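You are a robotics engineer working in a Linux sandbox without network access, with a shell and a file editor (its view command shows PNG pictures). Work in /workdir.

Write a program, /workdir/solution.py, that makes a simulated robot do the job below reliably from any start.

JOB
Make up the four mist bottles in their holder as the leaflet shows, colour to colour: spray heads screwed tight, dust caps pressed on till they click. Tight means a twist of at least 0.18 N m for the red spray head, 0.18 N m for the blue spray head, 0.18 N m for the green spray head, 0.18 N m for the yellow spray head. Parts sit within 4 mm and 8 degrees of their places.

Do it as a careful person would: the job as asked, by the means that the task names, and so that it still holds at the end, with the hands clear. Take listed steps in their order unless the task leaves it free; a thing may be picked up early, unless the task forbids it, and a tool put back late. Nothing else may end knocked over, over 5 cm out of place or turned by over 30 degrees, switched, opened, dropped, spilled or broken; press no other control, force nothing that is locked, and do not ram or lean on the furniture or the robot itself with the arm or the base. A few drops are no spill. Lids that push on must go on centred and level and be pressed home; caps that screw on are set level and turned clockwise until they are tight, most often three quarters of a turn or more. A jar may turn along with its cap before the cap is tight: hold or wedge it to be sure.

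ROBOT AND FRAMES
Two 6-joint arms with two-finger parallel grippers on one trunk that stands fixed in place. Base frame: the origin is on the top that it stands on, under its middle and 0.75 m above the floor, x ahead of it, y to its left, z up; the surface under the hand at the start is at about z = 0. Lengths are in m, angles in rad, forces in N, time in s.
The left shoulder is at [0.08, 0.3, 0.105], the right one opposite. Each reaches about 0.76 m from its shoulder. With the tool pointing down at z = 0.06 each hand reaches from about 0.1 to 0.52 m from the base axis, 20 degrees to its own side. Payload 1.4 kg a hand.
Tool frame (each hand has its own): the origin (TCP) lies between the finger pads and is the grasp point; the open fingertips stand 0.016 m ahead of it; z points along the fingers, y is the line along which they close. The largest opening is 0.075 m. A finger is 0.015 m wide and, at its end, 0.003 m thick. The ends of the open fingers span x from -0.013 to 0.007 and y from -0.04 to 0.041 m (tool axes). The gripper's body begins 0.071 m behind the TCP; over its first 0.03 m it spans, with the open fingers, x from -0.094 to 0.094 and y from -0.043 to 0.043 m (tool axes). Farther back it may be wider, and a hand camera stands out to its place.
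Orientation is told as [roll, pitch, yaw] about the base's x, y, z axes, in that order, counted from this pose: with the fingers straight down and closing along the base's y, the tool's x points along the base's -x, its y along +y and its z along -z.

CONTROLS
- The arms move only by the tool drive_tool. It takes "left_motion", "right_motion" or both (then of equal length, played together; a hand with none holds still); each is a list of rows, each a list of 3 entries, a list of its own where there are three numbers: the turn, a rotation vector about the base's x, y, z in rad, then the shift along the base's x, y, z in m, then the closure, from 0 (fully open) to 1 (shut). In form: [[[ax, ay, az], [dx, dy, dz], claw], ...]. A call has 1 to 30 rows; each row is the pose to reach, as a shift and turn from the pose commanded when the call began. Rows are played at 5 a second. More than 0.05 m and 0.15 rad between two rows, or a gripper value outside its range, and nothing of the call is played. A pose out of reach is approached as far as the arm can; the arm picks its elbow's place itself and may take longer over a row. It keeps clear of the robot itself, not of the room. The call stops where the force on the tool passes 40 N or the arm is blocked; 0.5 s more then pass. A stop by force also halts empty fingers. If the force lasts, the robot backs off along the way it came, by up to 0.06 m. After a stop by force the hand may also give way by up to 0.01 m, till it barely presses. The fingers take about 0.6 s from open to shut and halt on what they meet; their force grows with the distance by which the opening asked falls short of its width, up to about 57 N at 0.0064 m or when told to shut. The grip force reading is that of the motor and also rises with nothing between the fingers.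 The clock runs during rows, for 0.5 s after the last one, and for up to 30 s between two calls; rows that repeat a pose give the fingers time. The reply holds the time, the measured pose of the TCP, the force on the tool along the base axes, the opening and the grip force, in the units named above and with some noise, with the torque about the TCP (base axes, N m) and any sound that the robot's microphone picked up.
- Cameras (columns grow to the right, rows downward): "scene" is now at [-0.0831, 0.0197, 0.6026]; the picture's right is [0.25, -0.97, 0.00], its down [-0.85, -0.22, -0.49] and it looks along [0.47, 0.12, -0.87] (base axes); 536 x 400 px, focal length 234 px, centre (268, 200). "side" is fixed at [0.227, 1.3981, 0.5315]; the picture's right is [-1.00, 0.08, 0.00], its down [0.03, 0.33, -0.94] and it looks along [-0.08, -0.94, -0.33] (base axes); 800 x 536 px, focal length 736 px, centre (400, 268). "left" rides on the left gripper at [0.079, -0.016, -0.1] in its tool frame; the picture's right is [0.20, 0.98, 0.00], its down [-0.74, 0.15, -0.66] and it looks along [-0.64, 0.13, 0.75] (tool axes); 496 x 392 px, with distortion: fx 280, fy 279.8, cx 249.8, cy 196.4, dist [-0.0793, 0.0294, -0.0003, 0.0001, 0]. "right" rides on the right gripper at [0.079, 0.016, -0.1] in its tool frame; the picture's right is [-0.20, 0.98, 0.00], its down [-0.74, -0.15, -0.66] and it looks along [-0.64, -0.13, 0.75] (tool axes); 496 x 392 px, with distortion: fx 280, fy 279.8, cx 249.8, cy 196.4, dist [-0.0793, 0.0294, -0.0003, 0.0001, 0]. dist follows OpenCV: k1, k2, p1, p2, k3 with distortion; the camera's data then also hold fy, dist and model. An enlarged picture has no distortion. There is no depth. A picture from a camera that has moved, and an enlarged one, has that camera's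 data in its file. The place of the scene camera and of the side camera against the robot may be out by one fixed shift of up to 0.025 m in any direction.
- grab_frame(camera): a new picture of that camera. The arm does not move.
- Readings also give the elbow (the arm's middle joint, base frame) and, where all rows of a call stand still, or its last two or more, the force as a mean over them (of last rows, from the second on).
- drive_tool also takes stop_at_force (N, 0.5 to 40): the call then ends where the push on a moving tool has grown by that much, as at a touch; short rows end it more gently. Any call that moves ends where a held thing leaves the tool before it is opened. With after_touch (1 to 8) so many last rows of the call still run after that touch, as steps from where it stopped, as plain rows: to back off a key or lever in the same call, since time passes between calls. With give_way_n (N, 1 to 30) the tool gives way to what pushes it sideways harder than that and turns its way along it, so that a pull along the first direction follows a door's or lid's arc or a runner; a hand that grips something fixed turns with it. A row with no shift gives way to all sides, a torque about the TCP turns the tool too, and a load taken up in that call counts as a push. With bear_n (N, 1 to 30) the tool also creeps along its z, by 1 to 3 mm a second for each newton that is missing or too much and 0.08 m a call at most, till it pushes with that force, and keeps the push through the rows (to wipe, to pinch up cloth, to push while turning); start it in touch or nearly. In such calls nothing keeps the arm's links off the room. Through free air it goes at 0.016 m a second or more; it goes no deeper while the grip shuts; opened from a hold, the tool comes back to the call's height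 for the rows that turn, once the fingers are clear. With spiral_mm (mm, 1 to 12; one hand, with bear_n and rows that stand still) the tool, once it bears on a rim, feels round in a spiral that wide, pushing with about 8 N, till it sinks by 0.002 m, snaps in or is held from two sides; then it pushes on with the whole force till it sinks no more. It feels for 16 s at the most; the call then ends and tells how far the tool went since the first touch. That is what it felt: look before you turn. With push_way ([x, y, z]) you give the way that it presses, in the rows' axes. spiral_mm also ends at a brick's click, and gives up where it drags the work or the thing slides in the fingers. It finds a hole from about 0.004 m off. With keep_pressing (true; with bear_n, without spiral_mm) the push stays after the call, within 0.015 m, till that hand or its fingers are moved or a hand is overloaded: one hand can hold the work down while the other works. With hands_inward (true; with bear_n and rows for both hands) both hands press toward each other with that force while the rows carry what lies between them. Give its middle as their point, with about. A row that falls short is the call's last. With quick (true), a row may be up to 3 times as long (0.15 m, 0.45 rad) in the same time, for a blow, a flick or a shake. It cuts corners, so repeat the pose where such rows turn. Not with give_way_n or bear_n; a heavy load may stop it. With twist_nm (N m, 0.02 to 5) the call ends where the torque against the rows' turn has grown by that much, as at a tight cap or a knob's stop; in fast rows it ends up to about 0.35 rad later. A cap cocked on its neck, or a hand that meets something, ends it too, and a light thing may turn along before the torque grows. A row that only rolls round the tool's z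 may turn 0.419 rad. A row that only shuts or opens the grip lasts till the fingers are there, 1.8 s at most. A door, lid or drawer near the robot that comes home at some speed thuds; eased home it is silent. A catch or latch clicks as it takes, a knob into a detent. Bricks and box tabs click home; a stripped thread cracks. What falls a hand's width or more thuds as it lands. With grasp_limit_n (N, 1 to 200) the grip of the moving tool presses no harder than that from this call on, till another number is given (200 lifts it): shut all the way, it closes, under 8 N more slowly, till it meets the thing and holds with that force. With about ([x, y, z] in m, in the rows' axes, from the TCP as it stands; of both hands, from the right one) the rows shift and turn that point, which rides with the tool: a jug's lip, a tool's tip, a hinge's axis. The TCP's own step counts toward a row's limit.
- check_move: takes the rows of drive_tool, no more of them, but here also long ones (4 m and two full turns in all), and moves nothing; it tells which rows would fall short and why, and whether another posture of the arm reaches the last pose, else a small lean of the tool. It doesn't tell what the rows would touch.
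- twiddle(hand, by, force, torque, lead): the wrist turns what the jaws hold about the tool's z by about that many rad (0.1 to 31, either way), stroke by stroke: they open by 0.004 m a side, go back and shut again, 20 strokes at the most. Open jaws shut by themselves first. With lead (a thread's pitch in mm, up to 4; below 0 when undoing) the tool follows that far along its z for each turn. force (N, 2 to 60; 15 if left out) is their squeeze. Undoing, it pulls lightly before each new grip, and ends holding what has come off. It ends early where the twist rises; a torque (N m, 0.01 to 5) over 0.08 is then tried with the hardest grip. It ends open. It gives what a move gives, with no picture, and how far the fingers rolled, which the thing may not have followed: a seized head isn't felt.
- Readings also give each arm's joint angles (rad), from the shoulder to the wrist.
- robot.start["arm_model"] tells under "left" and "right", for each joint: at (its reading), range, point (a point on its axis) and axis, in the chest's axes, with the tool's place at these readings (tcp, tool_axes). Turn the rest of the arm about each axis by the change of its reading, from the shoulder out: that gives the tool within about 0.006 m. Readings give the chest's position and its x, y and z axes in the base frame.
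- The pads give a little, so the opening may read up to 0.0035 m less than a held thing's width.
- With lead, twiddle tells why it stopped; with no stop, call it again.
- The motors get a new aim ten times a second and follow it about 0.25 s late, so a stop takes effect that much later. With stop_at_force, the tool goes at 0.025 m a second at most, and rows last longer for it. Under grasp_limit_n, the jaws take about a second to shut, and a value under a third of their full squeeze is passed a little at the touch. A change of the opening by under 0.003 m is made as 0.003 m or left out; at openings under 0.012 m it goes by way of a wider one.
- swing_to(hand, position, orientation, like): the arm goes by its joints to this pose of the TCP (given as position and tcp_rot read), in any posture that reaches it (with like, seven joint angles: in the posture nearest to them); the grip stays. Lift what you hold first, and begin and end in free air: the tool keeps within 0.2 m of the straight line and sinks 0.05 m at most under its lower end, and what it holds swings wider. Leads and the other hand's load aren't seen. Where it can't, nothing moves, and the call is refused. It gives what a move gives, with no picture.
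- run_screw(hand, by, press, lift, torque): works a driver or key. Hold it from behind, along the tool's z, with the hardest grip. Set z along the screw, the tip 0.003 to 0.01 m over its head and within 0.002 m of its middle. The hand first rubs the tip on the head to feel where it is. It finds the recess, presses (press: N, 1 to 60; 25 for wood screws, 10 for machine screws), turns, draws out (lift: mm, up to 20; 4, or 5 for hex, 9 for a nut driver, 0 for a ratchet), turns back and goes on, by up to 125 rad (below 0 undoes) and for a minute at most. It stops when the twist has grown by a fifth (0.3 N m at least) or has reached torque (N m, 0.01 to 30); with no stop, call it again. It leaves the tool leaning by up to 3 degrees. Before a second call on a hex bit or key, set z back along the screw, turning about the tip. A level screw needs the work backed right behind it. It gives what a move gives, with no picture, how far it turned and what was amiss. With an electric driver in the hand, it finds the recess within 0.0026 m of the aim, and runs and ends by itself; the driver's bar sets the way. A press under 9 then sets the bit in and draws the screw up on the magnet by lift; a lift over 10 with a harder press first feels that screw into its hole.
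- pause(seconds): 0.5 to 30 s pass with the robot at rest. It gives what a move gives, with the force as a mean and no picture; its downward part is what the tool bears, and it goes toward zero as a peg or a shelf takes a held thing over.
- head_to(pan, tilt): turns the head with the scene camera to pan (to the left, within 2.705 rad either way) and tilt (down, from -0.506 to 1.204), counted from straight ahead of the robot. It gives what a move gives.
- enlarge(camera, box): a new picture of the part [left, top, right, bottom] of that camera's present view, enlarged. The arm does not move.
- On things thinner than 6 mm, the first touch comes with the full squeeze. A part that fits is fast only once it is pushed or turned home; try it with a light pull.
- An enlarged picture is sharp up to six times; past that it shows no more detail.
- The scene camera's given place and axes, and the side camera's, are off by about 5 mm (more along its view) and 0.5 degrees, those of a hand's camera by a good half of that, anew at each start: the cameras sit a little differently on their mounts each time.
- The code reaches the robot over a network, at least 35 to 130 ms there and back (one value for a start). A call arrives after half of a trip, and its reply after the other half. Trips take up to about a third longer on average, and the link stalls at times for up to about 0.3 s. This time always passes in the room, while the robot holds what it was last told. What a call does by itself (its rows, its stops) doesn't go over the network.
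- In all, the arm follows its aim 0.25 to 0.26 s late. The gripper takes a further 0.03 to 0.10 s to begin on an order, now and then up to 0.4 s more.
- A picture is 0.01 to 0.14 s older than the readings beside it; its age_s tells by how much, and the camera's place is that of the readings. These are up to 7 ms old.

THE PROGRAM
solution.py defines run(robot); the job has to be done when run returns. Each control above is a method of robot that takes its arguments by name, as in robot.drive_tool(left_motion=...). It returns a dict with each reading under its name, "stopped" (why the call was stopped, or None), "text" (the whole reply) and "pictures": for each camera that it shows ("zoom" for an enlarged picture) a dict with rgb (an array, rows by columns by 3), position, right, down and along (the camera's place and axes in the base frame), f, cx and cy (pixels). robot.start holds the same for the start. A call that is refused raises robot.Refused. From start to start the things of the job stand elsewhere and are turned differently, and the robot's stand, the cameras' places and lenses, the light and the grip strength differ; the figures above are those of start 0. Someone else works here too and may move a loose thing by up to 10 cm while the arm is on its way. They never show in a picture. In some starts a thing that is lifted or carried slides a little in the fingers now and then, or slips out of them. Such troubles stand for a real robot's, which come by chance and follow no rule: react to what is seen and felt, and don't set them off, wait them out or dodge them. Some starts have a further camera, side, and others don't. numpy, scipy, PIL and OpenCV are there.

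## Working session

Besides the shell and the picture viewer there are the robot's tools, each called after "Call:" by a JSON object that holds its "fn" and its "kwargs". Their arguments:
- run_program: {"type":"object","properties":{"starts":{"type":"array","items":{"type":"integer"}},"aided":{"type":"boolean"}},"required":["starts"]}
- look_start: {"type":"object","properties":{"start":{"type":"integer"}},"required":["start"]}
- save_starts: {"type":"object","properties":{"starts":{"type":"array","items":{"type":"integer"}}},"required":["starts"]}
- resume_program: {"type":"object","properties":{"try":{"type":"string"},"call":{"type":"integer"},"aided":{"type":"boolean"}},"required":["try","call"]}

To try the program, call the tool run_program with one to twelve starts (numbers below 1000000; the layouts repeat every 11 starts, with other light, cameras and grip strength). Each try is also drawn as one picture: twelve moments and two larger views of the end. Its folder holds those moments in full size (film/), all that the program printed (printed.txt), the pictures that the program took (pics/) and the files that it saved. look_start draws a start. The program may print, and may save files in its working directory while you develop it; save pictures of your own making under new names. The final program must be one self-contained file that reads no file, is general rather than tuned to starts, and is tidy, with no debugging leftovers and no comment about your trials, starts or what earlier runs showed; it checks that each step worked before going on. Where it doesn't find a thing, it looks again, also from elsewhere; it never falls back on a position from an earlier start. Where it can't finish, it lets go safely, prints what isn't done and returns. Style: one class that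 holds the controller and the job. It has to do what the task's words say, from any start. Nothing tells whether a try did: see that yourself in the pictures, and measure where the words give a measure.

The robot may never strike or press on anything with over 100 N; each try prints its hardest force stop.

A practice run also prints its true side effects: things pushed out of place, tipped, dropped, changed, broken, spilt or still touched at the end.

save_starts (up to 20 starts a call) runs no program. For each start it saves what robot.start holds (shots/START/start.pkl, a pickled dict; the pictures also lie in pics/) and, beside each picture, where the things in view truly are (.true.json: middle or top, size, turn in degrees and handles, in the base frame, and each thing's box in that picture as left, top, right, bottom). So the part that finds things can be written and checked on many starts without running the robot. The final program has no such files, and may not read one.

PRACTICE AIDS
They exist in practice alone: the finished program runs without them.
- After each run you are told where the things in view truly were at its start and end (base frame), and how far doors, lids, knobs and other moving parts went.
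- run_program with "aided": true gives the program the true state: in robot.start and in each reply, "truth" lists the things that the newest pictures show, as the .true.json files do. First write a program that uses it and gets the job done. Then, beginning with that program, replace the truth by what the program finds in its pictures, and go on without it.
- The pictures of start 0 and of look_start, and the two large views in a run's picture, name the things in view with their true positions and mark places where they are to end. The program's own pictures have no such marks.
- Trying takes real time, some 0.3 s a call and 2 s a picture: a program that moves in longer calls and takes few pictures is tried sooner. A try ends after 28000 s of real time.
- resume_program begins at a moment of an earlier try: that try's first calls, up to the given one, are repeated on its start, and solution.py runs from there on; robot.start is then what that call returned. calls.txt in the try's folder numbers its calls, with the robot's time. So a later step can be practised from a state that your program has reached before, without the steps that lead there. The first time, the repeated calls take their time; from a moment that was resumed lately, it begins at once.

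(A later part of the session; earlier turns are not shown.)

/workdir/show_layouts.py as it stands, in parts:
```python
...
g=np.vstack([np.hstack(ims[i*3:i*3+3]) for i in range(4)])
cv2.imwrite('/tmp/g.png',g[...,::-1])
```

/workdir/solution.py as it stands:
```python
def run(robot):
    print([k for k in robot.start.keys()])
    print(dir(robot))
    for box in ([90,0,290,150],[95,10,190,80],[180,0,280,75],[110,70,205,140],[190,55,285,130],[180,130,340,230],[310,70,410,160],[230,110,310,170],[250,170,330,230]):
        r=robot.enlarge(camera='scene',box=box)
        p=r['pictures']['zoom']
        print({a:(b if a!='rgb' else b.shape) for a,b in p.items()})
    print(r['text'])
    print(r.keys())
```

Call:
{"fn": "run_program", "kwargs": {"starts": [8], "aided": true}}

```text
start 8: the program ran to its end; ended at 1 s after 9 calls; force stops 0; side effects: none; picture: runs/002_start8/film.png
truly, at the start (base frame, m): bottle holder middle [0.282, -0.13, 0.02], turned -90.0 degrees; red mist bottle middle [0.426, -0.15, 0.068], turned 36.0 degrees; dip tube middle [0.309, -0.407, 0.077], turned -75.0 degrees; blue mist bottle middle [0.385, 0.135, 0.068], turned -85.0 degrees; dip tube middle [0.321, -0.453, 0.077], turned -75.0 degrees; green mist bottle middle [0.203, 0.188, 0.068], turned 53.0 degrees; dip tube middle [0.334, -0.5, 0.077], turned -75.0 degrees; yellow mist bottle middle [0.183, -0.132, 0.068], turned 96.0 degrees; dip tube middle [0.346, -0.546, 0.077], turned -75.0 degrees; red spray head middle [0.021, -0.569, 0.013], turned 132.0 degrees; red dust cap middle [0.54, -0.465, 0.012], turned 17.0 degrees; blue spray head middle [0.418, -0.283, 0.013], turned 117.0 degrees; blue dust cap middle [0.429, -0.221, 0.012], turned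 -145.0 degrees; green spray head middle [0.178, -0.202, 0.013], turned -102.0 degrees; green dust cap middle [0.315, -0.667, 0.012], turned 25.0 degrees; yellow spray head middle [0.185, -0.592, 0.013], turned -93.0 degrees
truly, at the end (base frame, m): bottle holder middle [0.282, -0.13, 0.02], turned -90.0 degrees; red mist bottle middle [0.426, -0.15, 0.068], turned 36.0 degrees; dip tube middle [0.309, -0.407, 0.077], turned -75.0 degrees; blue mist bottle middle [0.385, 0.135, 0.068], turned -85.0 degrees; dip tube middle [0.321, -0.453, 0.077], turned -75.0 degrees; green mist bottle middle [0.203, 0.188, 0.068], turned 53.0 degrees; dip tube middle [0.334, -0.5, 0.077], turned -75.0 degrees; yellow mist bottle middle [0.183, -0.132, 0.068], turned 96.0 degrees; dip tube middle [0.346, -0.546, 0.077], turned -75.0 degrees; red spray head middle [0.021, -0.569, 0.013], turned 132.0 degrees; red dust cap middle [0.54, -0.465, 0.012], turned 17.0 degrees; blue spray head middle [0.418, -0.283, 0.013], turned 117.0 degrees; blue dust cap middle [0.429, -0.221, 0.012], turned -145.0 degrees; green spray head middle [0.178, -0.202, 0.013], turned -102.0 degrees; green dust cap middle [0.315, -0.667, 0.012], turned 25.0 degrees; yellow spray head middle [0.185, -0.592, 0.013], turned -93.0 degrees
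 '_n', 'start']
{'position': array([-0.0873, -0.0321,  0.6027]), 'right': array([-0.4039, -0.9148,  0.    ]), 'down': array([-0.7991,  0.3528, -0.4868]), 'along': array([ 0.4454, -0.1966, -0.8735]), 'f': 689.0, 'cx': 476.0, 'cy': 533.3, 'age_s': 0.1, 'rgb': (400, 536, 3)}
{'position': array([-0.0873, -0.0321,  0.6027]), 'right': array([-0.4039, -0.9148,  0.    ]), 'down': array([-0.7991,  0.3528, -0.4868]), 'along': array([ 0.4454, -0.1966, -0.8735]), 'f': 1457.8, 'cx': 976.1, 'cy': 1074.5, 'age_s': 0.083, 'rgb': (400, 536, 3)}
{'position': array([-0.0873, -0.0321,  0.6027]), 'right': array([-0.4039, -0.9148,  0.    ]), 'down': array([-0.7991,  0.3528, -0.4868]), 'along': array([ 0.4454, -0.1966, -0.8735]), 'f': 1378.0, 'cx': 470.7, 'cy': 1066.7, 'age_s': 0.1, 'rgb': (400, 536, 3)}
{'position': array([-0.0873, -0.0321,  0.6027]), 'right': array([-0.4039, -0.9148,  0.    ]), 'down': array([-0.7991,  0.3528, -0.4868]), 'along': array([ 0.4454, -0.1966, -0.8735]), 'f': 1457.8, 'cx': 891.5, 'cy': 736.0, 'age_s': 0.083, 'rgb': (400, 536, 3)}
{'position': array([-0.0873, -0.0321,  0.6027]), 'right': array([-0.4039, -0.9148,  0.    ]), 'down': array([-0.7991,  0.3528, -0.4868]), 'along': array([ 0.4454, -0.1966, -0.8735]), 'f': 1378.0, 'cx': 430.7, 'cy': 773.3, 'age_s': 0.109, 'rgb': (400, 536, 3)}
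{'position': array([-0.0873, -0.0321,  0.6027]), 'right': array([-0.4039, -0.9148,  0.    ]), 'down': array([-0.7991,  0.3528, -0.4868]), 'along': array([ 0.4454, -0.1966, -0.8735]), 'f': 865.6, 'cx': 294.8, 'cy': 267.0, 'age_s': 0.092, 'rgb': (400, 536, 3)}
{'position': array([-0.0873, -0.0321,  0.6027]), 'right': array([-0.4039, -0.9148,  0.    ]), 'down': array([-0.7991,  0.3528, -0.4868]), 'along': array([ 0.4454, -0.1966, -0.8735]), 'f': 1148.4, 'cx': -140.9, 'cy': 577.8, 'age_s': 0.109, 'rgb': (400, 536, 3)}
{'position': array([-0.0873, -0.0321,  0.6027]), 'right': array([-0.4039, -0.9148,  0.    ]), 'down': array([-0.7991,  0.3528, -0.4868]), 'along': array([ 0.4454, -0.1966, -0.8735]), 'f': 1722.6, 'cx': 254.7, 'cy': 600.0, 'age_s': 0.102, 'rgb': (400, 536, 3)}
{'position': array([-0.0873, -0.0321,  0.6027]), 'right': array([-0.4039, -0.9148,  0.    ]), 'down': array([-0.7991,  0.3528, -0.4868]), 'along': array([ 0.4454, -0.1966, -0.8735]), 'f': 1722.6, 'cx': 121.3, 'cy': 200.0, 'age_s': 0.095, 'rgb': (400, 536, 3)}
6.67 times; it has an f, cx and cy of its own
dict_keys(['stopped', 'text', '6.67 times; it has an f, cx and cy of its own', 'truth', 'pictures'])
```

```bash
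cd /workdir; ls -R runs/002_start8; cat runs/002_start8/calls.txt; head -c 1500 runs/002_start8/printed.txt; cat > mont.py <<'E'
import sys, cv2, numpy as np
def mont(files,cols,out,scale=1.0,label=True):
    ims=[]
    for f in files:
        im=cv2.imread(f) if isinstance(f,str) else f
        if scale!=1: im=cv2.resize(im,None,fx=scale,fy=scale,interpolation=cv2.INTER_CUBIC if scale>1 else cv2.INTER_AREA)
        if label and isinstance(f,str): cv2.putText(im,f.split('/')[-1][:-4],(3,12),0,0.45,(0,255,255),1)
        ims.append(im)
    h=max(i.shape[0] for i in ims); w=max(i.shape[1] for i in ims)
    rows=(len(ims)+cols-1)//cols
    g=np.zeros((rows*h,cols*w,3),np.uint8)
    for k,i in enumerate(ims):
        g[k//cols*h:k//cols*h+i.shape[0],k%cols*w:k%cols*w+i.shape[1]]=i
    cv2.imwrite(out,g)
if __name__=='__main__':
    mont(sys.argv[3:],int(sys.argv[1]),'/tmp/g.png',float(sys.argv[2]))
E
python3 mont.py 3 1.2 runs/002_start8/pics/*zoom*.png
```

```text
runs/002_start8:
calls.txt
film
film.png
pics
printed.txt
solution.py

runs/002_start8/film:
00_0s.png
01_0s.png
02_0s.png
03_0s.png
04_0s.png
05_0s.png
06_1s.png
07_1s.png
08_1s.png
09_1s.png
10_1s.png
11_1s.png

runs/002_start8/pics:
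000_left.json
000_left.png
000_right.json
000_right.png
000_scene.json
000_scene.png
000_side.json
000_side.png
001_zoom.json
001_zoom.png
002_zoom.json
002_zoom.png
003_zoom.json
003_zoom.png
004_zoom.json
004_zoom.png
005_zoom.json
005_zoom.png
006_zoom.json
006_zoom.png
007_zoom.json
007_zoom.png
008_zoom.json
008_zoom.png
009_zoom.json
009_zoom.png
1 0.1 s enlarge
2 0.1 s enlarge
3 0.2 s enlarge
4 0.2 s enlarge
5 0.3 s enlarge
6 0.3 s enlarge
7 0.4 s enlarge
8 0.5 s enlarge
9 0.5 s enlarge
['stopped', 'text', 'time_s', 'left_position', 'left_tcp_rot', 'left_force', 'left_wrist_torque', 'left_finger_gap', 'left_finger_force', 'left_joint angles', 'left_elbow', 'right_position', 'right_tcp_rot', 'right_force', 'right_wrist_torque', 'right_finger_gap', 'right_finger_force', 'right_joint angles', 'right_elbow', 'chest position', 'chest axes', 'head pan, tilt', 'truth', 'pictures', 'arm_model']
['Refused', '__class__', '__delattr__', '__dict__', '__dir__', '__doc__', '__eq__', '__firstlineno__', '__format__', '__ge__', '__getattr__', '__getattribute__', '__getstate__', '__gt__', '__hash__', '__init__', '__init_subclass__', '__le__', '__lt__', '__module__', '__ne__', '__new__', '__reduce__', '__reduce_ex__', '__repr__', '__setattr__', '__sizeof__', '__static_attributes__', '__str__', '__subclasshook__', '__weakref__', '_answer', '_n', 'start']
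{'position': array([-0.0873, -0.0321,  0.6027]), 'right': array([-0.4039, -0.9148,  0.    ]), 'down': array([-0.7991,  0.3528, -0.4868]), 'along': array([ 0.4454, -0.1966, -0.8735]), 'f': 689.0, 'cx': 476.0, 'cy': 533.3, 'age_s': 0.1, 'rgb': (400, 536, 3)}
{'position': array([-0.0873, -0.0321,  0.6027]), 'right': array([-0.4039, -0.9148,  0.    ]), 'down': array([-0.7991,  0.3528, -0.4868]), 'along': array([ 0.4454, -0.1966, -0.8735]), 'f': 1457.8, 'cx': 976.1, 'cy': 1074.5, 'age_s': 0.083, 'rgb': (400, 536, 3)}
{'position': array([-0.0873, -0.0321,  0.6027]), 'right': array([-0.4039, -0.9148,  0.    ]), 'down': array([-0.7991,
```

View /tmp/g.png

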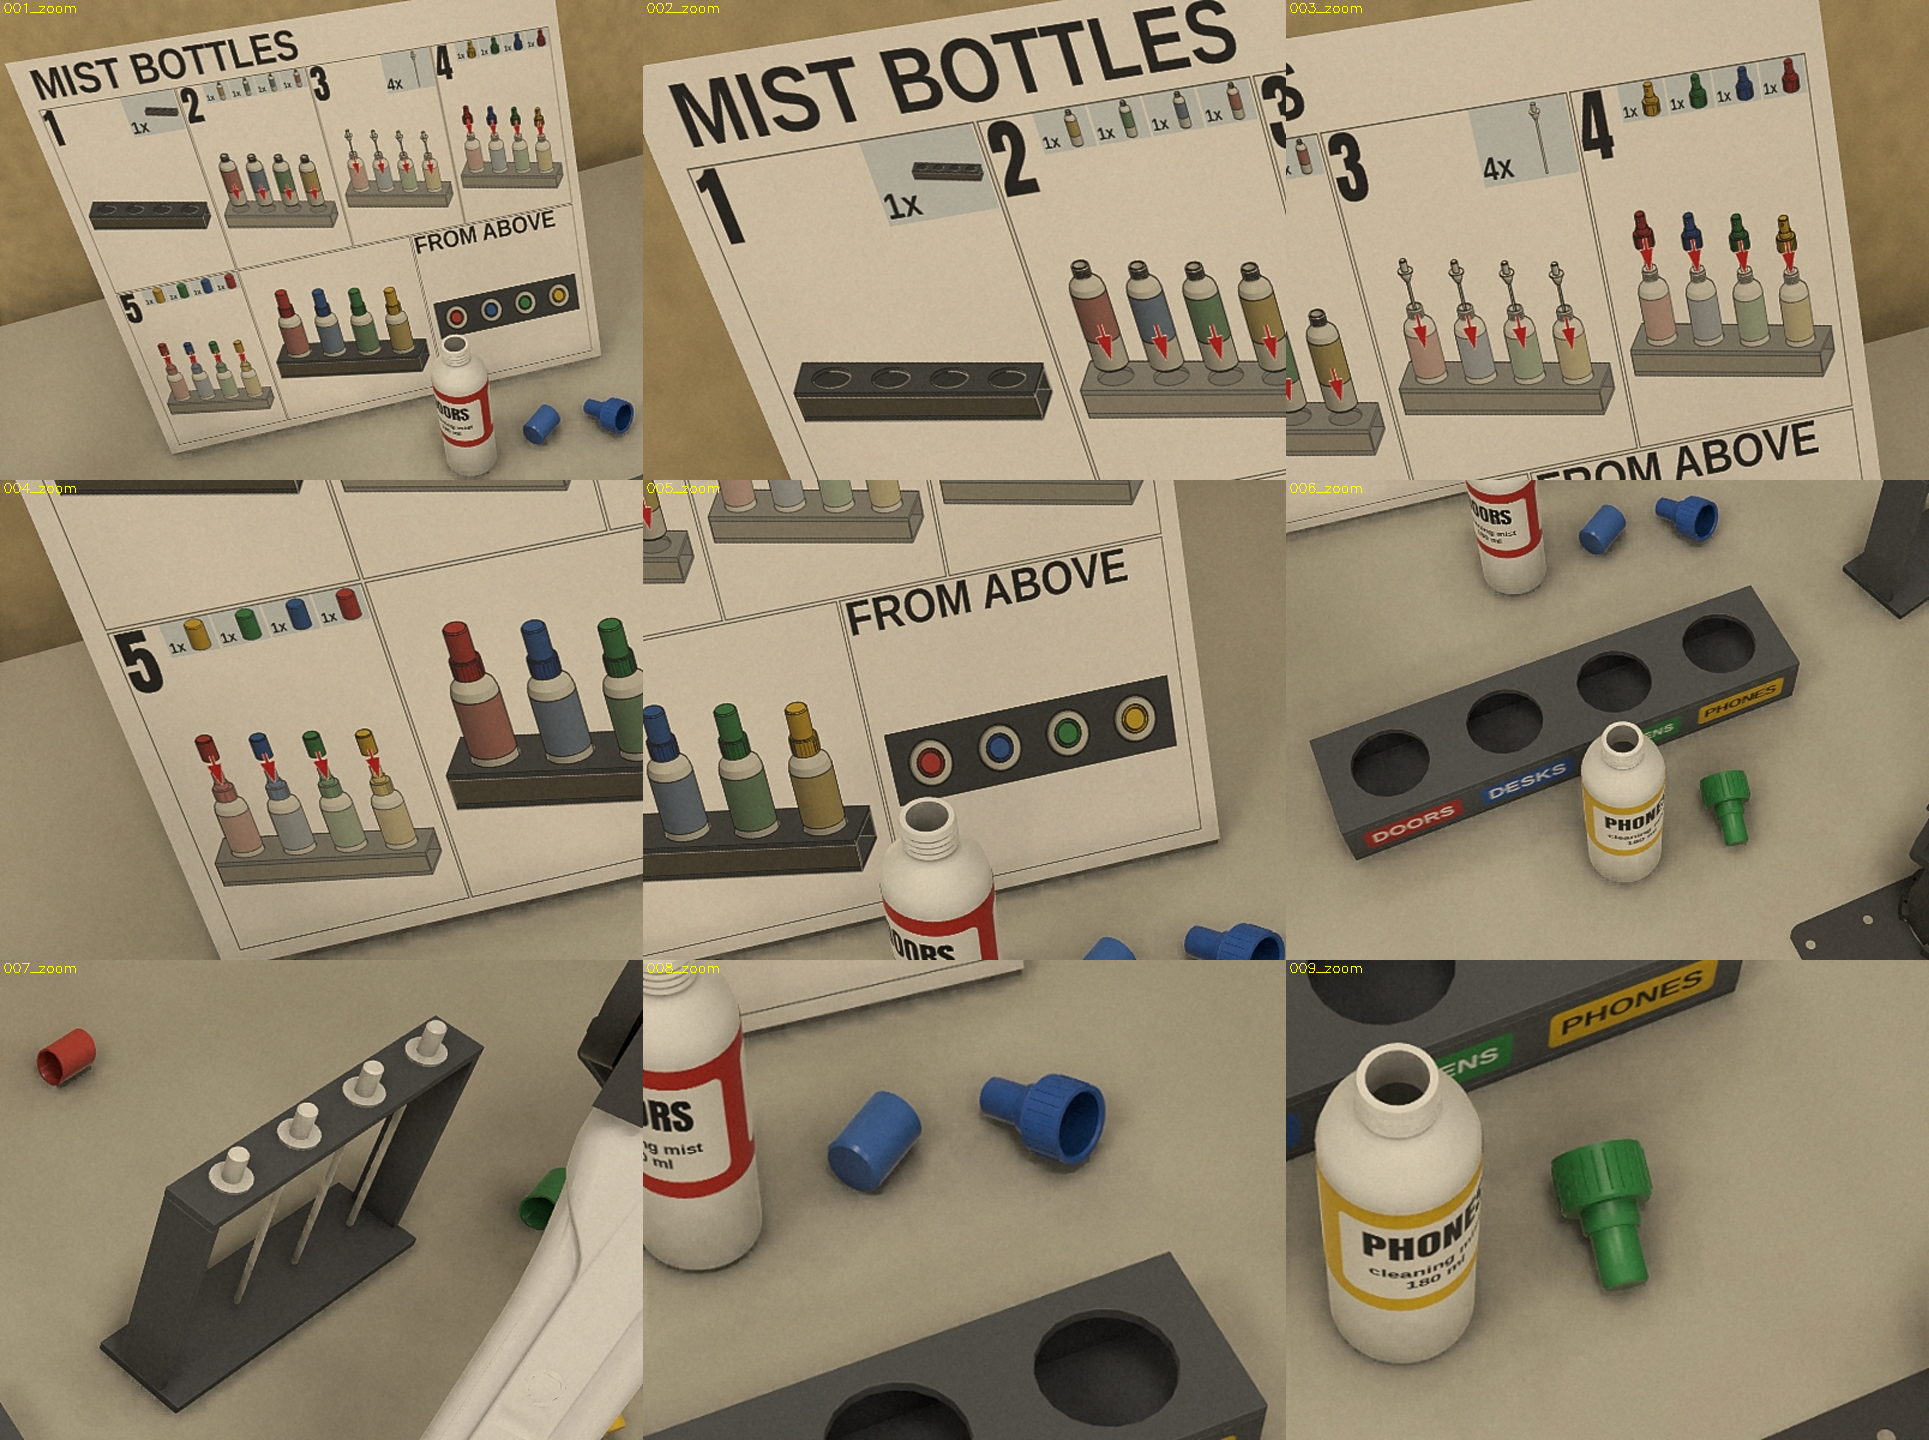

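```bash
cd /workdir; cat > kin0.py <<'E'
import pickle, numpy as np
from scipy.spatial.transform import Rotation as Ro
np.set_printoptions(precision=4,suppress=True,linewidth=150)
# bring the arm model back to zero readings
for s in (0,1,5,9):
  d=pickle.load(open(f'shots/{s}/start.pkl','rb'))
  for h in ('left','right'):
    m=d['arm_model'][h]
    at=np.array(m['at']);P=np.array(m['point']);A=np.array(m['axis']);tcp=np.array(m['tcp']);T=np.array(m['tool_axes']).T
    zero=np.array([0,0,0,0,0,np.pi/2,0])
    for j in (0,1,3,4,5,6):
        a=A[j]/np.linalg.norm(A[j])
        R=Ro.from_rotvec(a*(zero[j]-at[j])).as_matrix()
        for k in range(j+1,7):
            P[k]=P[j]+R@(P[k]-P[j]);A[k]=R@A[k]
        tcp=P[j]+R@(tcp-P[j]);T=R@T
    print(s,h,'P',P[[0,1,3,4,5,6]].tolist().__repr__() if 0 else np.round(P[[0,1,3,4,5,6]],4).tolist(),'\n  A',np.round(A[[0,1,3,4,5,6]],3).tolist(),'\n  tcp',tcp,np.round(T.T,3).tolist(), np.array(d[h+'_joint angles'])-at)
E
python3 kin0.py
```

```text
0 left P [[0.06, 0.3, -0.0409], [0.08, 0.2999, 0.0], [0.08, 0.3, 0.2641], [0.02, 0.3, 0.509], [-0.0195, 0.3001, 0.583], [0.02, 0.3, 0.6184]] 
  A [[0.0, 0.0, -1.0], [0.0, 1.0, 0.0], [0.0, 1.0, 0.0], [0.0, 1.0, 0.0], [-1.0, 0.0, -0.0], [0.0, -0.0, -1.0]] 
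  tcp [0.0639 0.3    0.7494] [[1.0, -0.0, 0.0], [0.0, 1.0, -0.0], [-0.0, 0.0, 1.0]] [-0.0002 -0.0004  0.      0.0002  0.0006  0.0013  0.    ]
0 right P [[0.06, -0.3, -0.0409], [0.08, -0.2999, 0.0], [0.08, -0.3, 0.264], [0.02, -0.3, 0.509], [-0.0195, -0.3, 0.5831], [0.02, -0.3, 0.6183]] 
  A [[0.0, 0.0, 1.0], [-0.0, 1.0, 0.0], [-0.0, 1.0, 0.0], [-0.0, 1.0, 0.0], [1.0, 0.0, -0.0], [0.0, -0.0, 1.0]] 
  tcp [ 0.064  -0.3     0.7493] [[1.0, 0.0, -0.0], [0.0, 1.0, 0.0], [0.0, -0.0, 1.0]] [ 0.0002  0.0003  0.      0.001   0.0012  0.0011 -0.0007]
1 left P [[0.06, 0.3, -0.0409], [0.08, 0.2999, 0.0], [0.08, 0.3, 0.2641], [0.02, 0.3, 0.509], [-0.0195, 0.3, 0.583], [0.02, 0.3, 0.6183]] 
  A [[0.0, 0.0, -1.0], [-0.0, 1.0, 0.0], [-0.0, 1.0, 0.0], [-0.0, 1.0, 0.0], [-1.0, -0.0, 0.0], [-0.0, -0.0, -1.0]] 
  tcp [0.064  0.3    0.7494] [[1.0, 0.0, -0.0], [-0.0, 1.0, -0.0], [0.0, 0.0, 1.0]] [-0.0003 -0.0006  0.     -0.0005  0.0001  0.001   0.    ]
1 right P [[0.06, -0.3, -0.0409], [0.08, -0.3, 0.0], [0.0801, -0.3, 0.264], [0.0201, -0.2999, 0.509], [-0.0194, -0.3, 0.583], [0.02, -0.3, 0.6183]] 
  A [[0.0, 0.0, 1.0], [0.0, 1.0, 0.0], [0.0, 1.0, -0.0], [0.0, 1.0, -0.0], [1.0, -0.0, 0.0], [-0.0, -0.0, 1.0]] 
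  tcp [ 0.064  -0.3     0.7493] [[1.0, -0.0, 0.0], [0.0, 1.0, 0.0], [-0.0, -0.0, 1.0]] [-0.0009 -0.0001  0.      0.001  -0.0007 -0.0002 -0.0003]
5 left P [[0.06, 0.3, -0.0409], [0.08, 0.2999, 0.0], [0.08, 0.2999, 0.2641], [0.0201, 0.3, 0.5091], [-0.0194, 0.3, 0.583], [0.0201, 0.3, 0.6183]] 
  A [[0.0, 0.0, -1.0], [0.0, 1.0, 0.0], [0.0, 1.0, -0.0], [0.0, 1.0, 0.0], [-1.0, 0.0, -0.0], [-0.0, -0.0, -1.0]] 
  tcp [0.064  0.3    0.7493] [[1.0, -0.0, -0.0], [0.0, 1.0, -0.0], [0.0, 0.0, 1.0]] [ 0.      0.0001  0.     -0.0004  0.0012  0.0011  0.0009]
5 right P [[0.06, -0.3, -0.0409], [0.08, -0.3, 0.0], [0.0799, -0.3, 0.264], [0.0199, -0.3, 0.509], [-0.0196, -0.3, 0.583], [0.0199, -0.3, 0.6183]] 
  A [[0.0, 0.0, 1.0], [0.0, 1.0, 0.0], [0.0, 1.0, 0.0], [0.0, 1.0, 0.0], [1.0, 0.0, -0.0], [0.0, 0.0, 1.0]] 
  tcp [ 0.0639 -0.3     0.7493] [[1.0, -0.0, -0.0], [0.0, 1.0, -0.0], [0.0, 0.0, 1.0]] [ 0.0003  0.0005  0.     -0.0003  0.0001  0.0003 -0.    ]
9 left P [[0.06, 0.3, -0.0409], [0.08, 0.2999, 0.0], [0.08, 0.3, 0.264], [0.0201, 0.3, 0.509], [-0.0194, 0.3, 0.583], [0.0201, 0.3, 0.6183]] 
  A [[0.0, 0.0, -1.0], [-0.0, 1.0, 0.0], [-0.0, 1.0, 0.0], [-0.0, 1.0, -0.0], [-1.0, -0.0, 0.0], [-0.0, -0.0, -1.0]] 
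  tcp [0.0641 0.3    0.7493] [[1.0, 0.0, -0.0], [-0.0, 1.0, 0.0], [0.0, 0.0, 1.0]] [-0.0003 -0.0009  0.     -0.0006  0.0005  0.0006  0.0006]
9 right P [[0.06, -0.3, -0.0409], [0.08, -0.3, 0.0], [0.08, -0.3, 0.264], [0.0199, -0.3, 0.509], [-0.0196, -0.3, 0.5831], [0.0199, -0.3, 0.6184]] 
  A [[0.0, 0.0, 1.0], [-0.0, 1.0, 0.0], [-0.0, 1.0, -0.0], [-0.0, 1.0, 0.0], [1.0, 0.0, 0.0], [-0.0, 0.0, 1.0]] 
  tcp [ 0.064  -0.3     0.7494] [[1.0, -0.0, 0.0], [0.0, 1.0, -0.0], [-0.0, 0.0, 1.0]] [-0.0007 -0.0005  0.      0.0006 -0.0007  0.0003 -0.0011]
```

Call:
{"fn": "look_start", "kwargs": {"start": 9}}

```text
time_s: 0.0
left_position: [0.3987, 0.2963, 0.1056]
left_tcp_rot: [-0.005, 0.014, 0.002]
left_force: [0.0, 0.3, 0.9]
left_wrist_torque: [0.04, 0.0, 0.0]
left_finger_gap: 0.0749
left_finger_force: 0.1
left_joint angles: [0.007, 0.445, 0.0, 1.356, 1.353, 1.566, 0.009]
left_elbow: [0.1942, 0.2988, 0.343]
right_position: [0.4, -0.2962, 0.1179]
right_tcp_rot: [0.009, 0.019, 0.016]
right_force: [0.3, 0.3, -0.5]
right_wrist_torque: [0.01, -0.01, -0.03]
right_finger_gap: 0.0749
right_finger_force: 0.1
right_joint angles: [0.007, 0.459, 0.0, 1.29, 1.412, 1.562, -0.009]
right_elbow: [0.197, -0.2989, 0.3419]
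chest position: [-0.0001, 0.0001, 0.1048]
chest axes: [[1.0, 0.0, 0.0], [0.0, 1.0, 0.0], [0.0, 0.0, 1.0]]
head pan, tilt: [0.62, 0.941]
pictures: runs/003_start9/pics/000_scene.png, runs/003_start9/pics/000_right.png, runs/003_start9/pics/000_left.png, runs/003_start9/pics/000_side.png
```

```bash
cd /workdir; python3 mont.py 2 1.0 runs/003_start9/pics/000_s*.png runs/003_start9/pics/000_left.png runs/003_start9/pics/000_right.png; cat shots/9/pics/000_left.true.json; echo; cat shots/9/pics/000_side.json
```

```text
{"time_s": 0.0, "things": [{"name": "bottle holder", "centre": [0.185, 0.505, 0.02], "size": [0.312, 0.072, 0.039], "yaw": 175.0, "tilt": 0, "foot_top_z": [0.0, 0.039], "box": [478, 31, 502, 73]}, {"name": "red mist bottle", "centre": [0.397, 0.55, 0.068], "size": [0.047, 0.046, 0.135], "yaw": -145.0, "tilt": 0, "foot_top_z": [0.0, 0.135], "box": [499, 156, 503, 177]}, {"name": "dip tube", "centre": [0.393, 0.106, 0.077], "size": [0.021, 0.021, 0.132], "yaw": -89.0, "tilt": 0, "foot_top_z": [0.011, 0.143]}, {"name": "blue mist bottle", "centre": [0.293, 0.72, 0.068], "size": [0.047, 0.046, 0.135], "yaw": -133.0, "tilt": 0, "foot_top_z": [0.0, 0.135]}, {"name": "dip tube", "centre": [0.394, 0.058, 0.077], "size": [0.021, 0.021, 0.132], "yaw": -89.0, "tilt": 0, "foot_top_z": [0.011, 0.143]}, {"name": "green mist bottle", "centre": [0.211, 0.871, 0.068], "size": [0.047, 0.046, 0.135], "yaw": 95.0, "tilt": 0, "foot_top_z": [0.0, 0.135]}, {"name": "dip tube", "centre": [0.395, 0.01, 0.077], "size": [0.021, 0.021, 0.132], "yaw": -89.0, "tilt": 0, "foot_top_z": [0.011, 0.143]}, {"name": "yellow mist bottle", "centre": [0.087, 0.663, 0.068], "size": [0.047, 0.046, 0.135], "yaw": 98.0, "tilt": 0, "foot_top_z": [0.0, 0.135]}, {"name": "dip tube", "centre": [0.396, -0.038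, 0.077], "size": [0.021, 0.021, 0.132], "yaw": -89.0, "tilt": 0, "foot_top_z": [0.011, 0.143]}, {"name": "red spray head", "centre": [0.232, 0.391, 0.013], "size": [0.03, 0.03, 0.044], "yaw": -43.0, "tilt": 106, "foot_top_z": [-0.007, 0.033]}, {"name": "red dust cap", "centre": [0.313, 0.345, 0.012], "size": [0.024, 0.023, 0.03], "yaw": -156.0, "tilt": 90, "foot_top_z": [0.0, 0.023], "box": [326, -4, 387, 19]}, {"name": "blue spray head", "centre": [0.167, -0.108, 0.013], "size": [0.03, 0.03, 0.044], "yaw": -123.0, "tilt": 106, "foot_top_z": [-0.007, 0.033]}, {"name": "blue dust cap", "centre": [0.169, 0.088, 0.012], "size": [0.024, 0.023, 0.03], "yaw": -107.0, "tilt": 90, "foot_top_z": [0.0, 0.023]}, {"name": "green spray head", "centre": [0.362, 0.323, 0.013], "size": [0.03, 0.03, 0.044], "yaw": 179.0, "tilt": 106, "foot_top_z": [-0.007, 0.033], "box": [260, 37, 332, 90]}, {"name": "green dust cap", "centre": [0.253, -0.003, 0.012], "size": [0.024, 0.023, 0.03], "yaw": 51.0, "tilt": 90, "foot_top_z": [0.0, 0.023]}, {"name": "yellow spray head", "centre": [0.212, 0.198, 0.013], "size": [0.03, 0.03, 0.044], "yaw": -80.0, "tilt": 106, "foot_top_z": [-0.007, 0.033]}]}
{"position": [-0.2006, -0.5597, 0.5924], "right": [0.8213, -0.5705, 0.0], "down": [-0.2724, -0.3922, -0.8786], "along": [0.5012, 0.7216, -0.4775], "f": 687.7, "cx": 400.0, "cy": 268.0, "age_s": 0.083}
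```

View /tmp/g.png

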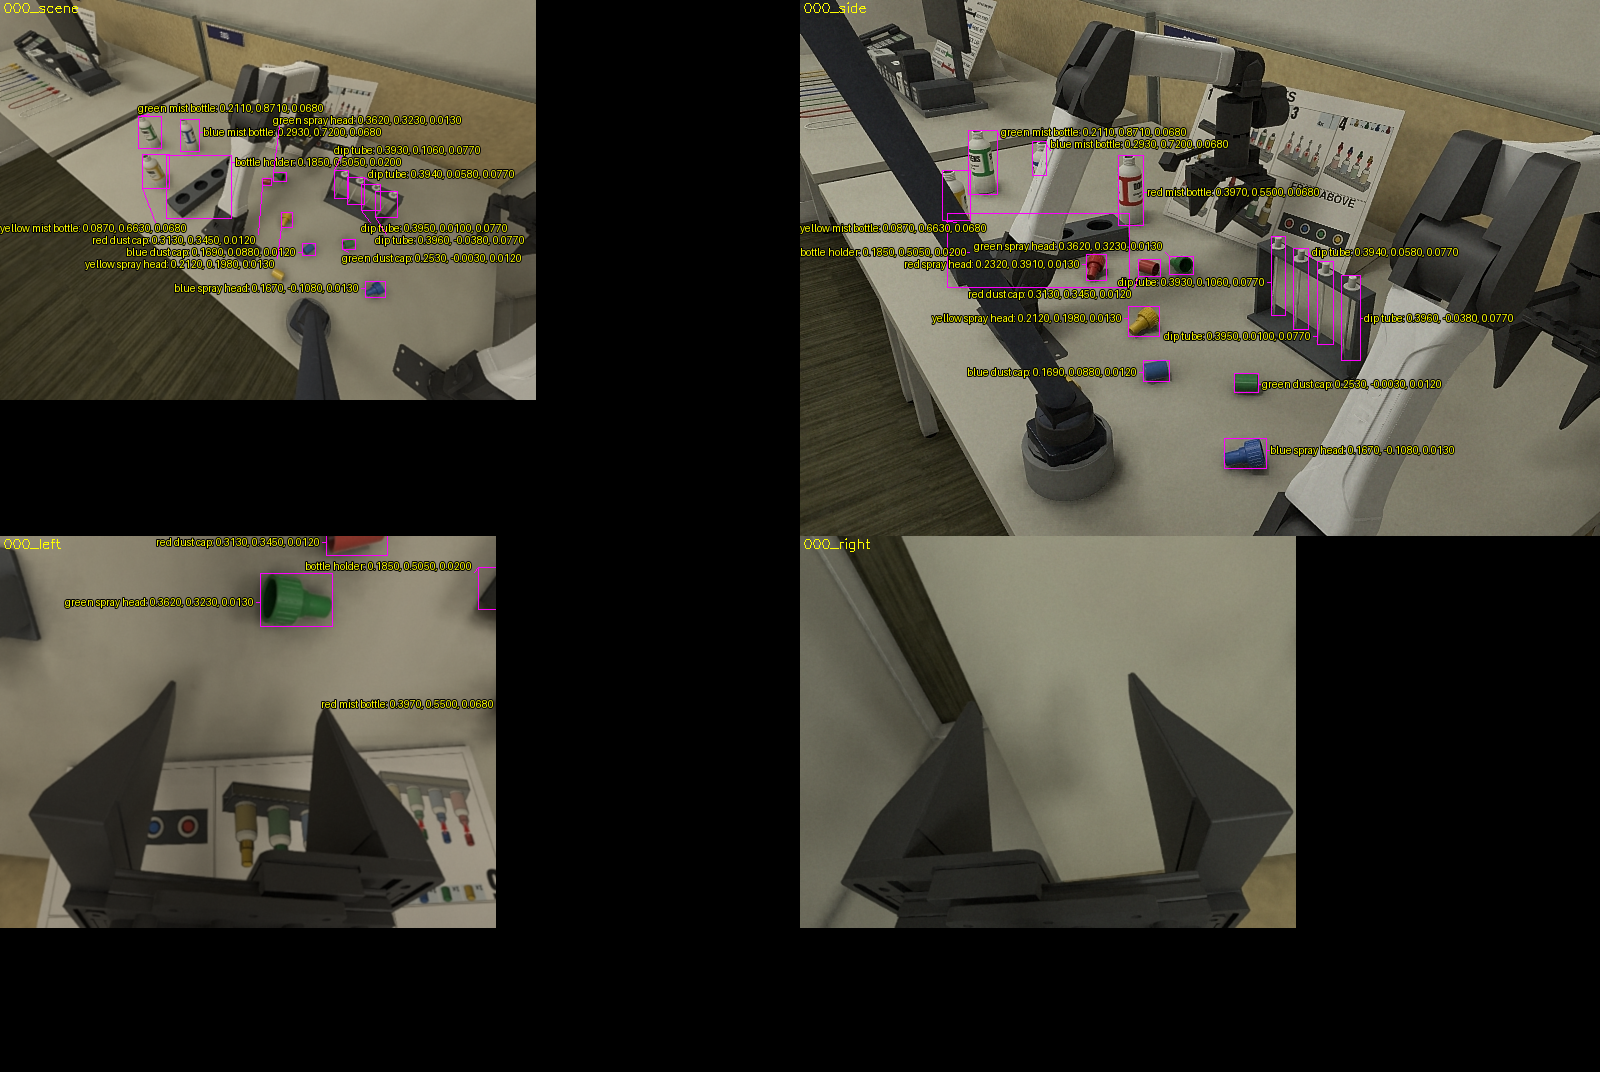

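```bash
mkdir -p /workdir/dev && cd /workdir/dev; cat > kin.py <<'E'
import math, time, pickle
import numpy as np, cv2
from scipy.spatial.transform import Rotation as Ro
SIDE={'left':1.0,'right':-1.0}
DOWN=np.diag([-1.0,1.0,-1.0])
def rx(a): c,s=math.cos(a),math.sin(a); return np.array([[1,0,0],[0,c,-s],[0,s,c]])
def ry(a): c,s=math.cos(a),math.sin(a); return np.array([[c,0,s],[0,1,0],[-s,0,c]])
def rz(a): c,s=math.cos(a),math.sin(a); return np.array([[c,-s,0],[s,c,0],[0,0,1]])
def rotvec(R): return Ro.from_matrix(R).as_rotvec()
def rotmat(v): return Ro.from_rotvec(v).as_matrix()
def rpy2R(r): return rz(r[2])@ry(r[1])@rx(r[0])@DOWN
def R2rpy(R): return Ro.from_matrix(R@DOWN.T).as_euler('xyz')
def canon(hand,q):
    s=-SIDE[hand]
    return np.array([s*q[0],q[1],q[3],q[4],s*(q[5]-np.pi/2),s*q[6]])
LO=np.array([-2.58,-1.5359,0.035,-1.5359,-1.5359,-2.0595]);HI=np.array([2.58,2.0595,3.054,1.5359,1.5359,2.0595])
def chain(hand,a):
    b=np.array([0.06,0.3*SIDE[hand],0.105]);R1=rz(a[0])
    s=b+R1@[0.02,0,0];R2=R1@ry(a[1]);e=s+R2@[0,0,0.264];R3=R2@ry(a[2]);w4=e+R3@[-0.06,0,0.245]
    R4=R3@ry(a[3]);w5=w4+R4@[0,0,0.074];R5=R4@rx(a[4]);R6=R5@rz(a[5]);t=w5+R6@[0.044,0,0.1663]
    return [b,s,e,w4,w5,w5,t],[R1,R2,R3,R4,R5,R6]
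def fk(hand,a):
    P,R=chain(hand,a);return P[-1],R[-1]
L3=math.hypot(0.06,0.245);O3=math.atan2(0.06,0.245)
def ik(hand,p,R):
    w=p-R@[0.044,0,0.1663]-[0.06,0.3*SIDE[hand],0.105]
    a1=math.atan2(w[1],w[0]);M=rz(-a1)@R
    a5=math.asin(max(-1,min(1,-M[1,2])));phi=math.atan2(M[0,2],M[2,2]);a6=math.atan2(M[1,0],M[1,1])
    if phi<-0.5*np.pi: phi+=2*np.pi
    r=math.hypot(w[0],w[1])-0.02-0.074*math.sin(phi);z=w[2]-0.074*math.cos(phi)
    c=(r*r+z*z-0.264**2-L3**2)/(2*0.264*L3)
    if abs(c)>1: return None
    g=math.acos(c);a2=math.atan2(r,z)-math.atan2(L3*math.sin(g),0.264+L3*c)
    a3=g+O3
    return np.array([a1,a2,a3,phi-a2-a3,a5,a6])
def margin(a): return -9 if a is None else float(min((a-LO).min(),(HI-a).min()))
def tool(az,tilt,roll=0.0):
    """tool leaning outward by tilt toward azimuth az"""
    return rz(az)@ry(-tilt)@DOWN@rz(roll)
E
cat > mv.py <<'E'
class Mv:
    def __init__(s,robot):
        s.r=robot;s.st=dict(robot.start);s.grip={'left':0.0,'right':0.0};s.log=[]
    def upd(s,r):
        s.st.update({k:v for k,v in r.items()});s.last=r;return r
    def pose(s,h): return np.array(s.st[h+'_position']),rpy2R(s.st[h+'_tcp_rot'])
    def q(s,h): return canon(h,s.st[h+'_joint angles'])
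    def play(s,h,poses,hold=0,**kw):
        p0,R0=s.pose(h)
        poses=list(poses)+[poses[-1]]*hold
        for k in range(0,len(poses),30):
            ch=poses[k:k+30]
            rows=[[rotvec(R@R0.T).tolist(),(p-p0).tolist(),s.grip[h]] for p,R in ch]
            r=s.upd(s.r.drive_tool(**{h+'_motion':rows},**kw))
            if r['stopped']: print('STOP',r['stopped']);break
            p0,R0=ch[-1]
        return r
    def line(s,h,p,R=None,step=0.03,rstep=0.12,hold=0,**kw):
        p0,R0=s.pose(h);R=R0 if R is None else R;p=np.array(p,float)
        v=rotvec(R@R0.T);n=max(1,int(math.ceil(max(np.linalg.norm(p-p0)/step,np.linalg.norm(v)/rstep))))
        return s.play(h,[(p0+(p-p0)*k/n,rotmat(v*k/n)@R0) for k in range(1,n+1)],hold,**kw)
    def joint(s,h,a,hold=0):
        a0=s.q(h);n=1
        while True:
            ps=[fk(h,a0+(a-a0)*k/n) for k in range(n+1)]
            if all(np.linalg.norm(ps[k][0]-ps[k+1][0])<0.044 and np.linalg.norm(rotvec(ps[k][1]@ps[k+1][1].T))<0.135 for k in range(n)):break
            n+=1
        return s.play(h,ps[1:],hold)
    def goto(s,h,p,R):
        a=ik(h,np.array(p,float),R)
        assert margin(a)>0,(p,a)
        return s.joint(h,a)
    def err(s,h,p,R,tag=''):
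        p1,R1=s.pose(h);print(tag,'t',s.st['time_s'],'err mm',np.round((p1-p)*1e3,1),'deg',np.round(np.degrees(rotvec(R1@R.T)),2),'F',s.st[h+'_force'],'T',s.st[h+'_wrist_torque'],'gap',s.st[h+'_finger_gap'],s.st[h+'_finger_force'])
E
python3 - <<'E'
from kin import *
np.set_printoptions(precision=4,suppress=True,linewidth=150)
for s in (0,1,5):
  d=pickle.load(open(f'../shots/{s}/start.pkl','rb'))
  for h in SIDE:
    a=canon(h,d[h+'_joint angles']);p,R=fk(h,a);R2=rpy2R(d[h+'_tcp_rot'])
    print(p-d[h+'_position'],rotvec(R@R2.T),ik(h,np.array(d[h+'_position']),R2)-a)
    c=d['pictures'][h];print('  cam',R2.T@(c['position']-d[h+'_position']),R2.T@c['right'],R2.T@c['down'],R2.T@c['along'])
# feasible tilt range vs radius and height (roll 0)
for z in (0.015,0.13,0.15,0.17,0.2,0.27):
    print('z',z,end=': ')
    for r in np.arange(0.1,0.75,0.05):
        ok=[t for t in range(-70,125,2) if margin(ik('left',np.array([0.06+r,0.3,z]),tool(0,np.radians(t))))>0.02]
        print(f'{r:.2f}:[{min(ok)},{max(ok)}]' if ok else f'{r:.2f}:-',end=' ')
    print()
E
```

```text
[-0.0002  0.0003  0.0001] [ 0.0004  0.0004 -0.    ] [-0.0007  0.0005 -0.0005 -0.0005  0.0004 -0.0007]
  cam [ 0.0796 -0.0162 -0.1003] [ 0.2025  0.9793 -0.0007] [-0.7387  0.1522 -0.6567] [-0.6429  0.1335  0.7542]
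[-0.0005 -0.0001 -0.0005] [-0.0005  0.0024  0.    ] [-0.     -0.0001 -0.0023  0.     -0.0005 -0.    ]
  cam [ 0.0781  0.016  -0.0992] [-0.2037  0.979  -0.0023] [-0.7386 -0.1551 -0.6561] [-0.6426 -0.132   0.7547]
[0.0003 0.0002 0.0002] [ 0.0003 -0.0006 -0.    ] [-0.0005 -0.0009  0.0024 -0.0009  0.0003 -0.0005]
  cam [ 0.0775 -0.0167 -0.0999] [0.2015 0.9795 0.0003] [-0.7379  0.152  -0.6577] [-0.6441  0.1323  0.7534]
[-0.0003 -0.0001 -0.0002] [ 0.0006 -0.      0.    ] [ 0.0009 -0.0003 -0.0002 -0.      0.0003  0.001 ]
  cam [ 0.0788  0.0164 -0.0994] [-0.2034  0.9791 -0.0016] [-0.7371 -0.1541 -0.6579] [-0.6444 -0.1327  0.7531]
[-0.0001  0.0003  0.0001] [0.0003 0.0004 0.001 ] [-0.0008  0.0001  0.0003 -0.0008  0.0003  0.0002]
  cam [ 0.0787 -0.017  -0.1001] [0.2019 0.9794 0.0017] [-0.7375  0.1533 -0.6577] [-0.6445  0.1315  0.7532]
[ 0.0001  0.0003 -0.    ] [0.0003 0.0009 0.0009] [-0.0006 -0.0017  0.0022 -0.0014  0.0005  0.0004]
  cam [ 0.0782  0.0164 -0.0999] [-0.2034  0.9791 -0.0003] [-0.738  -0.1535 -0.657 ] [-0.6434 -0.1335  0.7539]
z 0.015: 0.10:[-70,38] 0.15:[-58,48] 0.20:[-46,52] 0.25:[-36,56] 0.30:[-28,66] 0.35:[-20,78] 0.40:[-12,80] 0.45:[-2,84] 0.50:[8,88] 0.55:[20,92] 0.60:[32,98] 0.65:[42,106] 0.70:[56,120] 
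z 0.13: 0.10:[-8,50] 0.15:[-14,62] 0.20:[-12,74] 0.25:[-10,84] 0.30:[-6,86] 0.35:[-2,98] 0.40:[4,98] 0.45:[12,98] 0.50:[20,102] 0.55:[30,104] 0.60:[42,110] 0.65:[52,116] 0.70:[64,124] 
z 0.15: 0.10:[4,50] 0.15:[-4,66] 0.20:[-6,76] 0.25:[-6,88] 0.30:[-2,90] 0.35:[2,100] 0.40:[8,100] 0.45:[14,102] 0.50:[22,104] 0.55:[34,106] 0.60:[44,112] 0.65:[54,118] 0.70:[66,124] 
z 0.17: 0.10:[14,50] 0.15:[4,70] 0.20:[0,80] 0.25:[0,94] 0.30:[2,96] 0.35:[6,104] 0.40:[12,104] 0.45:[18,104] 0.50:[26,106] 0.55:[36,110] 0.60:[46,114] 0.65:[56,120] 0.70:[68,124] 
z 0.2: 0.10:[26,50] 0.15:[14,74] 0.20:[8,84] 0.25:[8,100] 0.30:[8,102] 0.35:[12,108] 0.40:[16,108] 0.45:[22,108] 0.50:[30,110] 0.55:[40,112] 0.60:[50,116] 0.65:[60,122] 0.70:[72,124] 
z 0.27: 0.10:[44,50] 0.15:[34,74] 0.20:[28,98] 0.25:[24,118] 0.30:[24,122] 0.35:[26,120] 0.40:[28,118] 0.45:[34,118] 0.50:[42,118] 0.55:[50,122] 0.60:[60,124] 0.65:[70,124] 0.70:[80,124] 
```

```bash
cd /workdir/dev; cat > e1.py <<'E'
def run(robot):
    np.set_printoptions(precision=4,suppress=True,linewidth=150)
    m=Mv(robot);h='left'
    t=time.time()
    p0,R0=m.pose(h)
    tgt=[(np.array([0.33,0.3,0.22]),tool(0,0.5))]
    r=m.goto(h,*tgt[0]);print(r['text']);print(r['pictures'].keys(),time.time()-t)
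    m.err(h,*tgt[0],'first')
    for k in range(3):
        m.line(h,*tgt[0]);m.err(h,*tgt[0],'again')
    r=m.upd(robot.pause(seconds=1));print(r['text']);m.err(h,*tgt[0],'pause')
    # small steps
    for ax in range(3):
        for sg in (1,1,1,1,-1,-1,-1,-1):
            p,R=m.pose(h);d=np.zeros(3);d[ax]=0.002*sg
            m.line(h,p+d,R);m.err(h,p,R,f'step {ax} {sg}')
    for ax in range(3):
        for sg in (1,1,-1,-1):
            p,R=m.pose(h);d=np.zeros(3);d[ax]=0.02*sg
            m.line(h,p,rotmat(d)@R);m.err(h,p,R,f'rot {ax} {sg}')
    t=time.time();r=robot.grab_frame(camera='left');print(r['text'],time.time()-t)
    print(robot.check_move(left_motion=[[[0,0.6,0],[0,0,0],0]])['text'])
E
cat kin.py mv.py e1.py > ../solution.py
```

```text
(no output)
```

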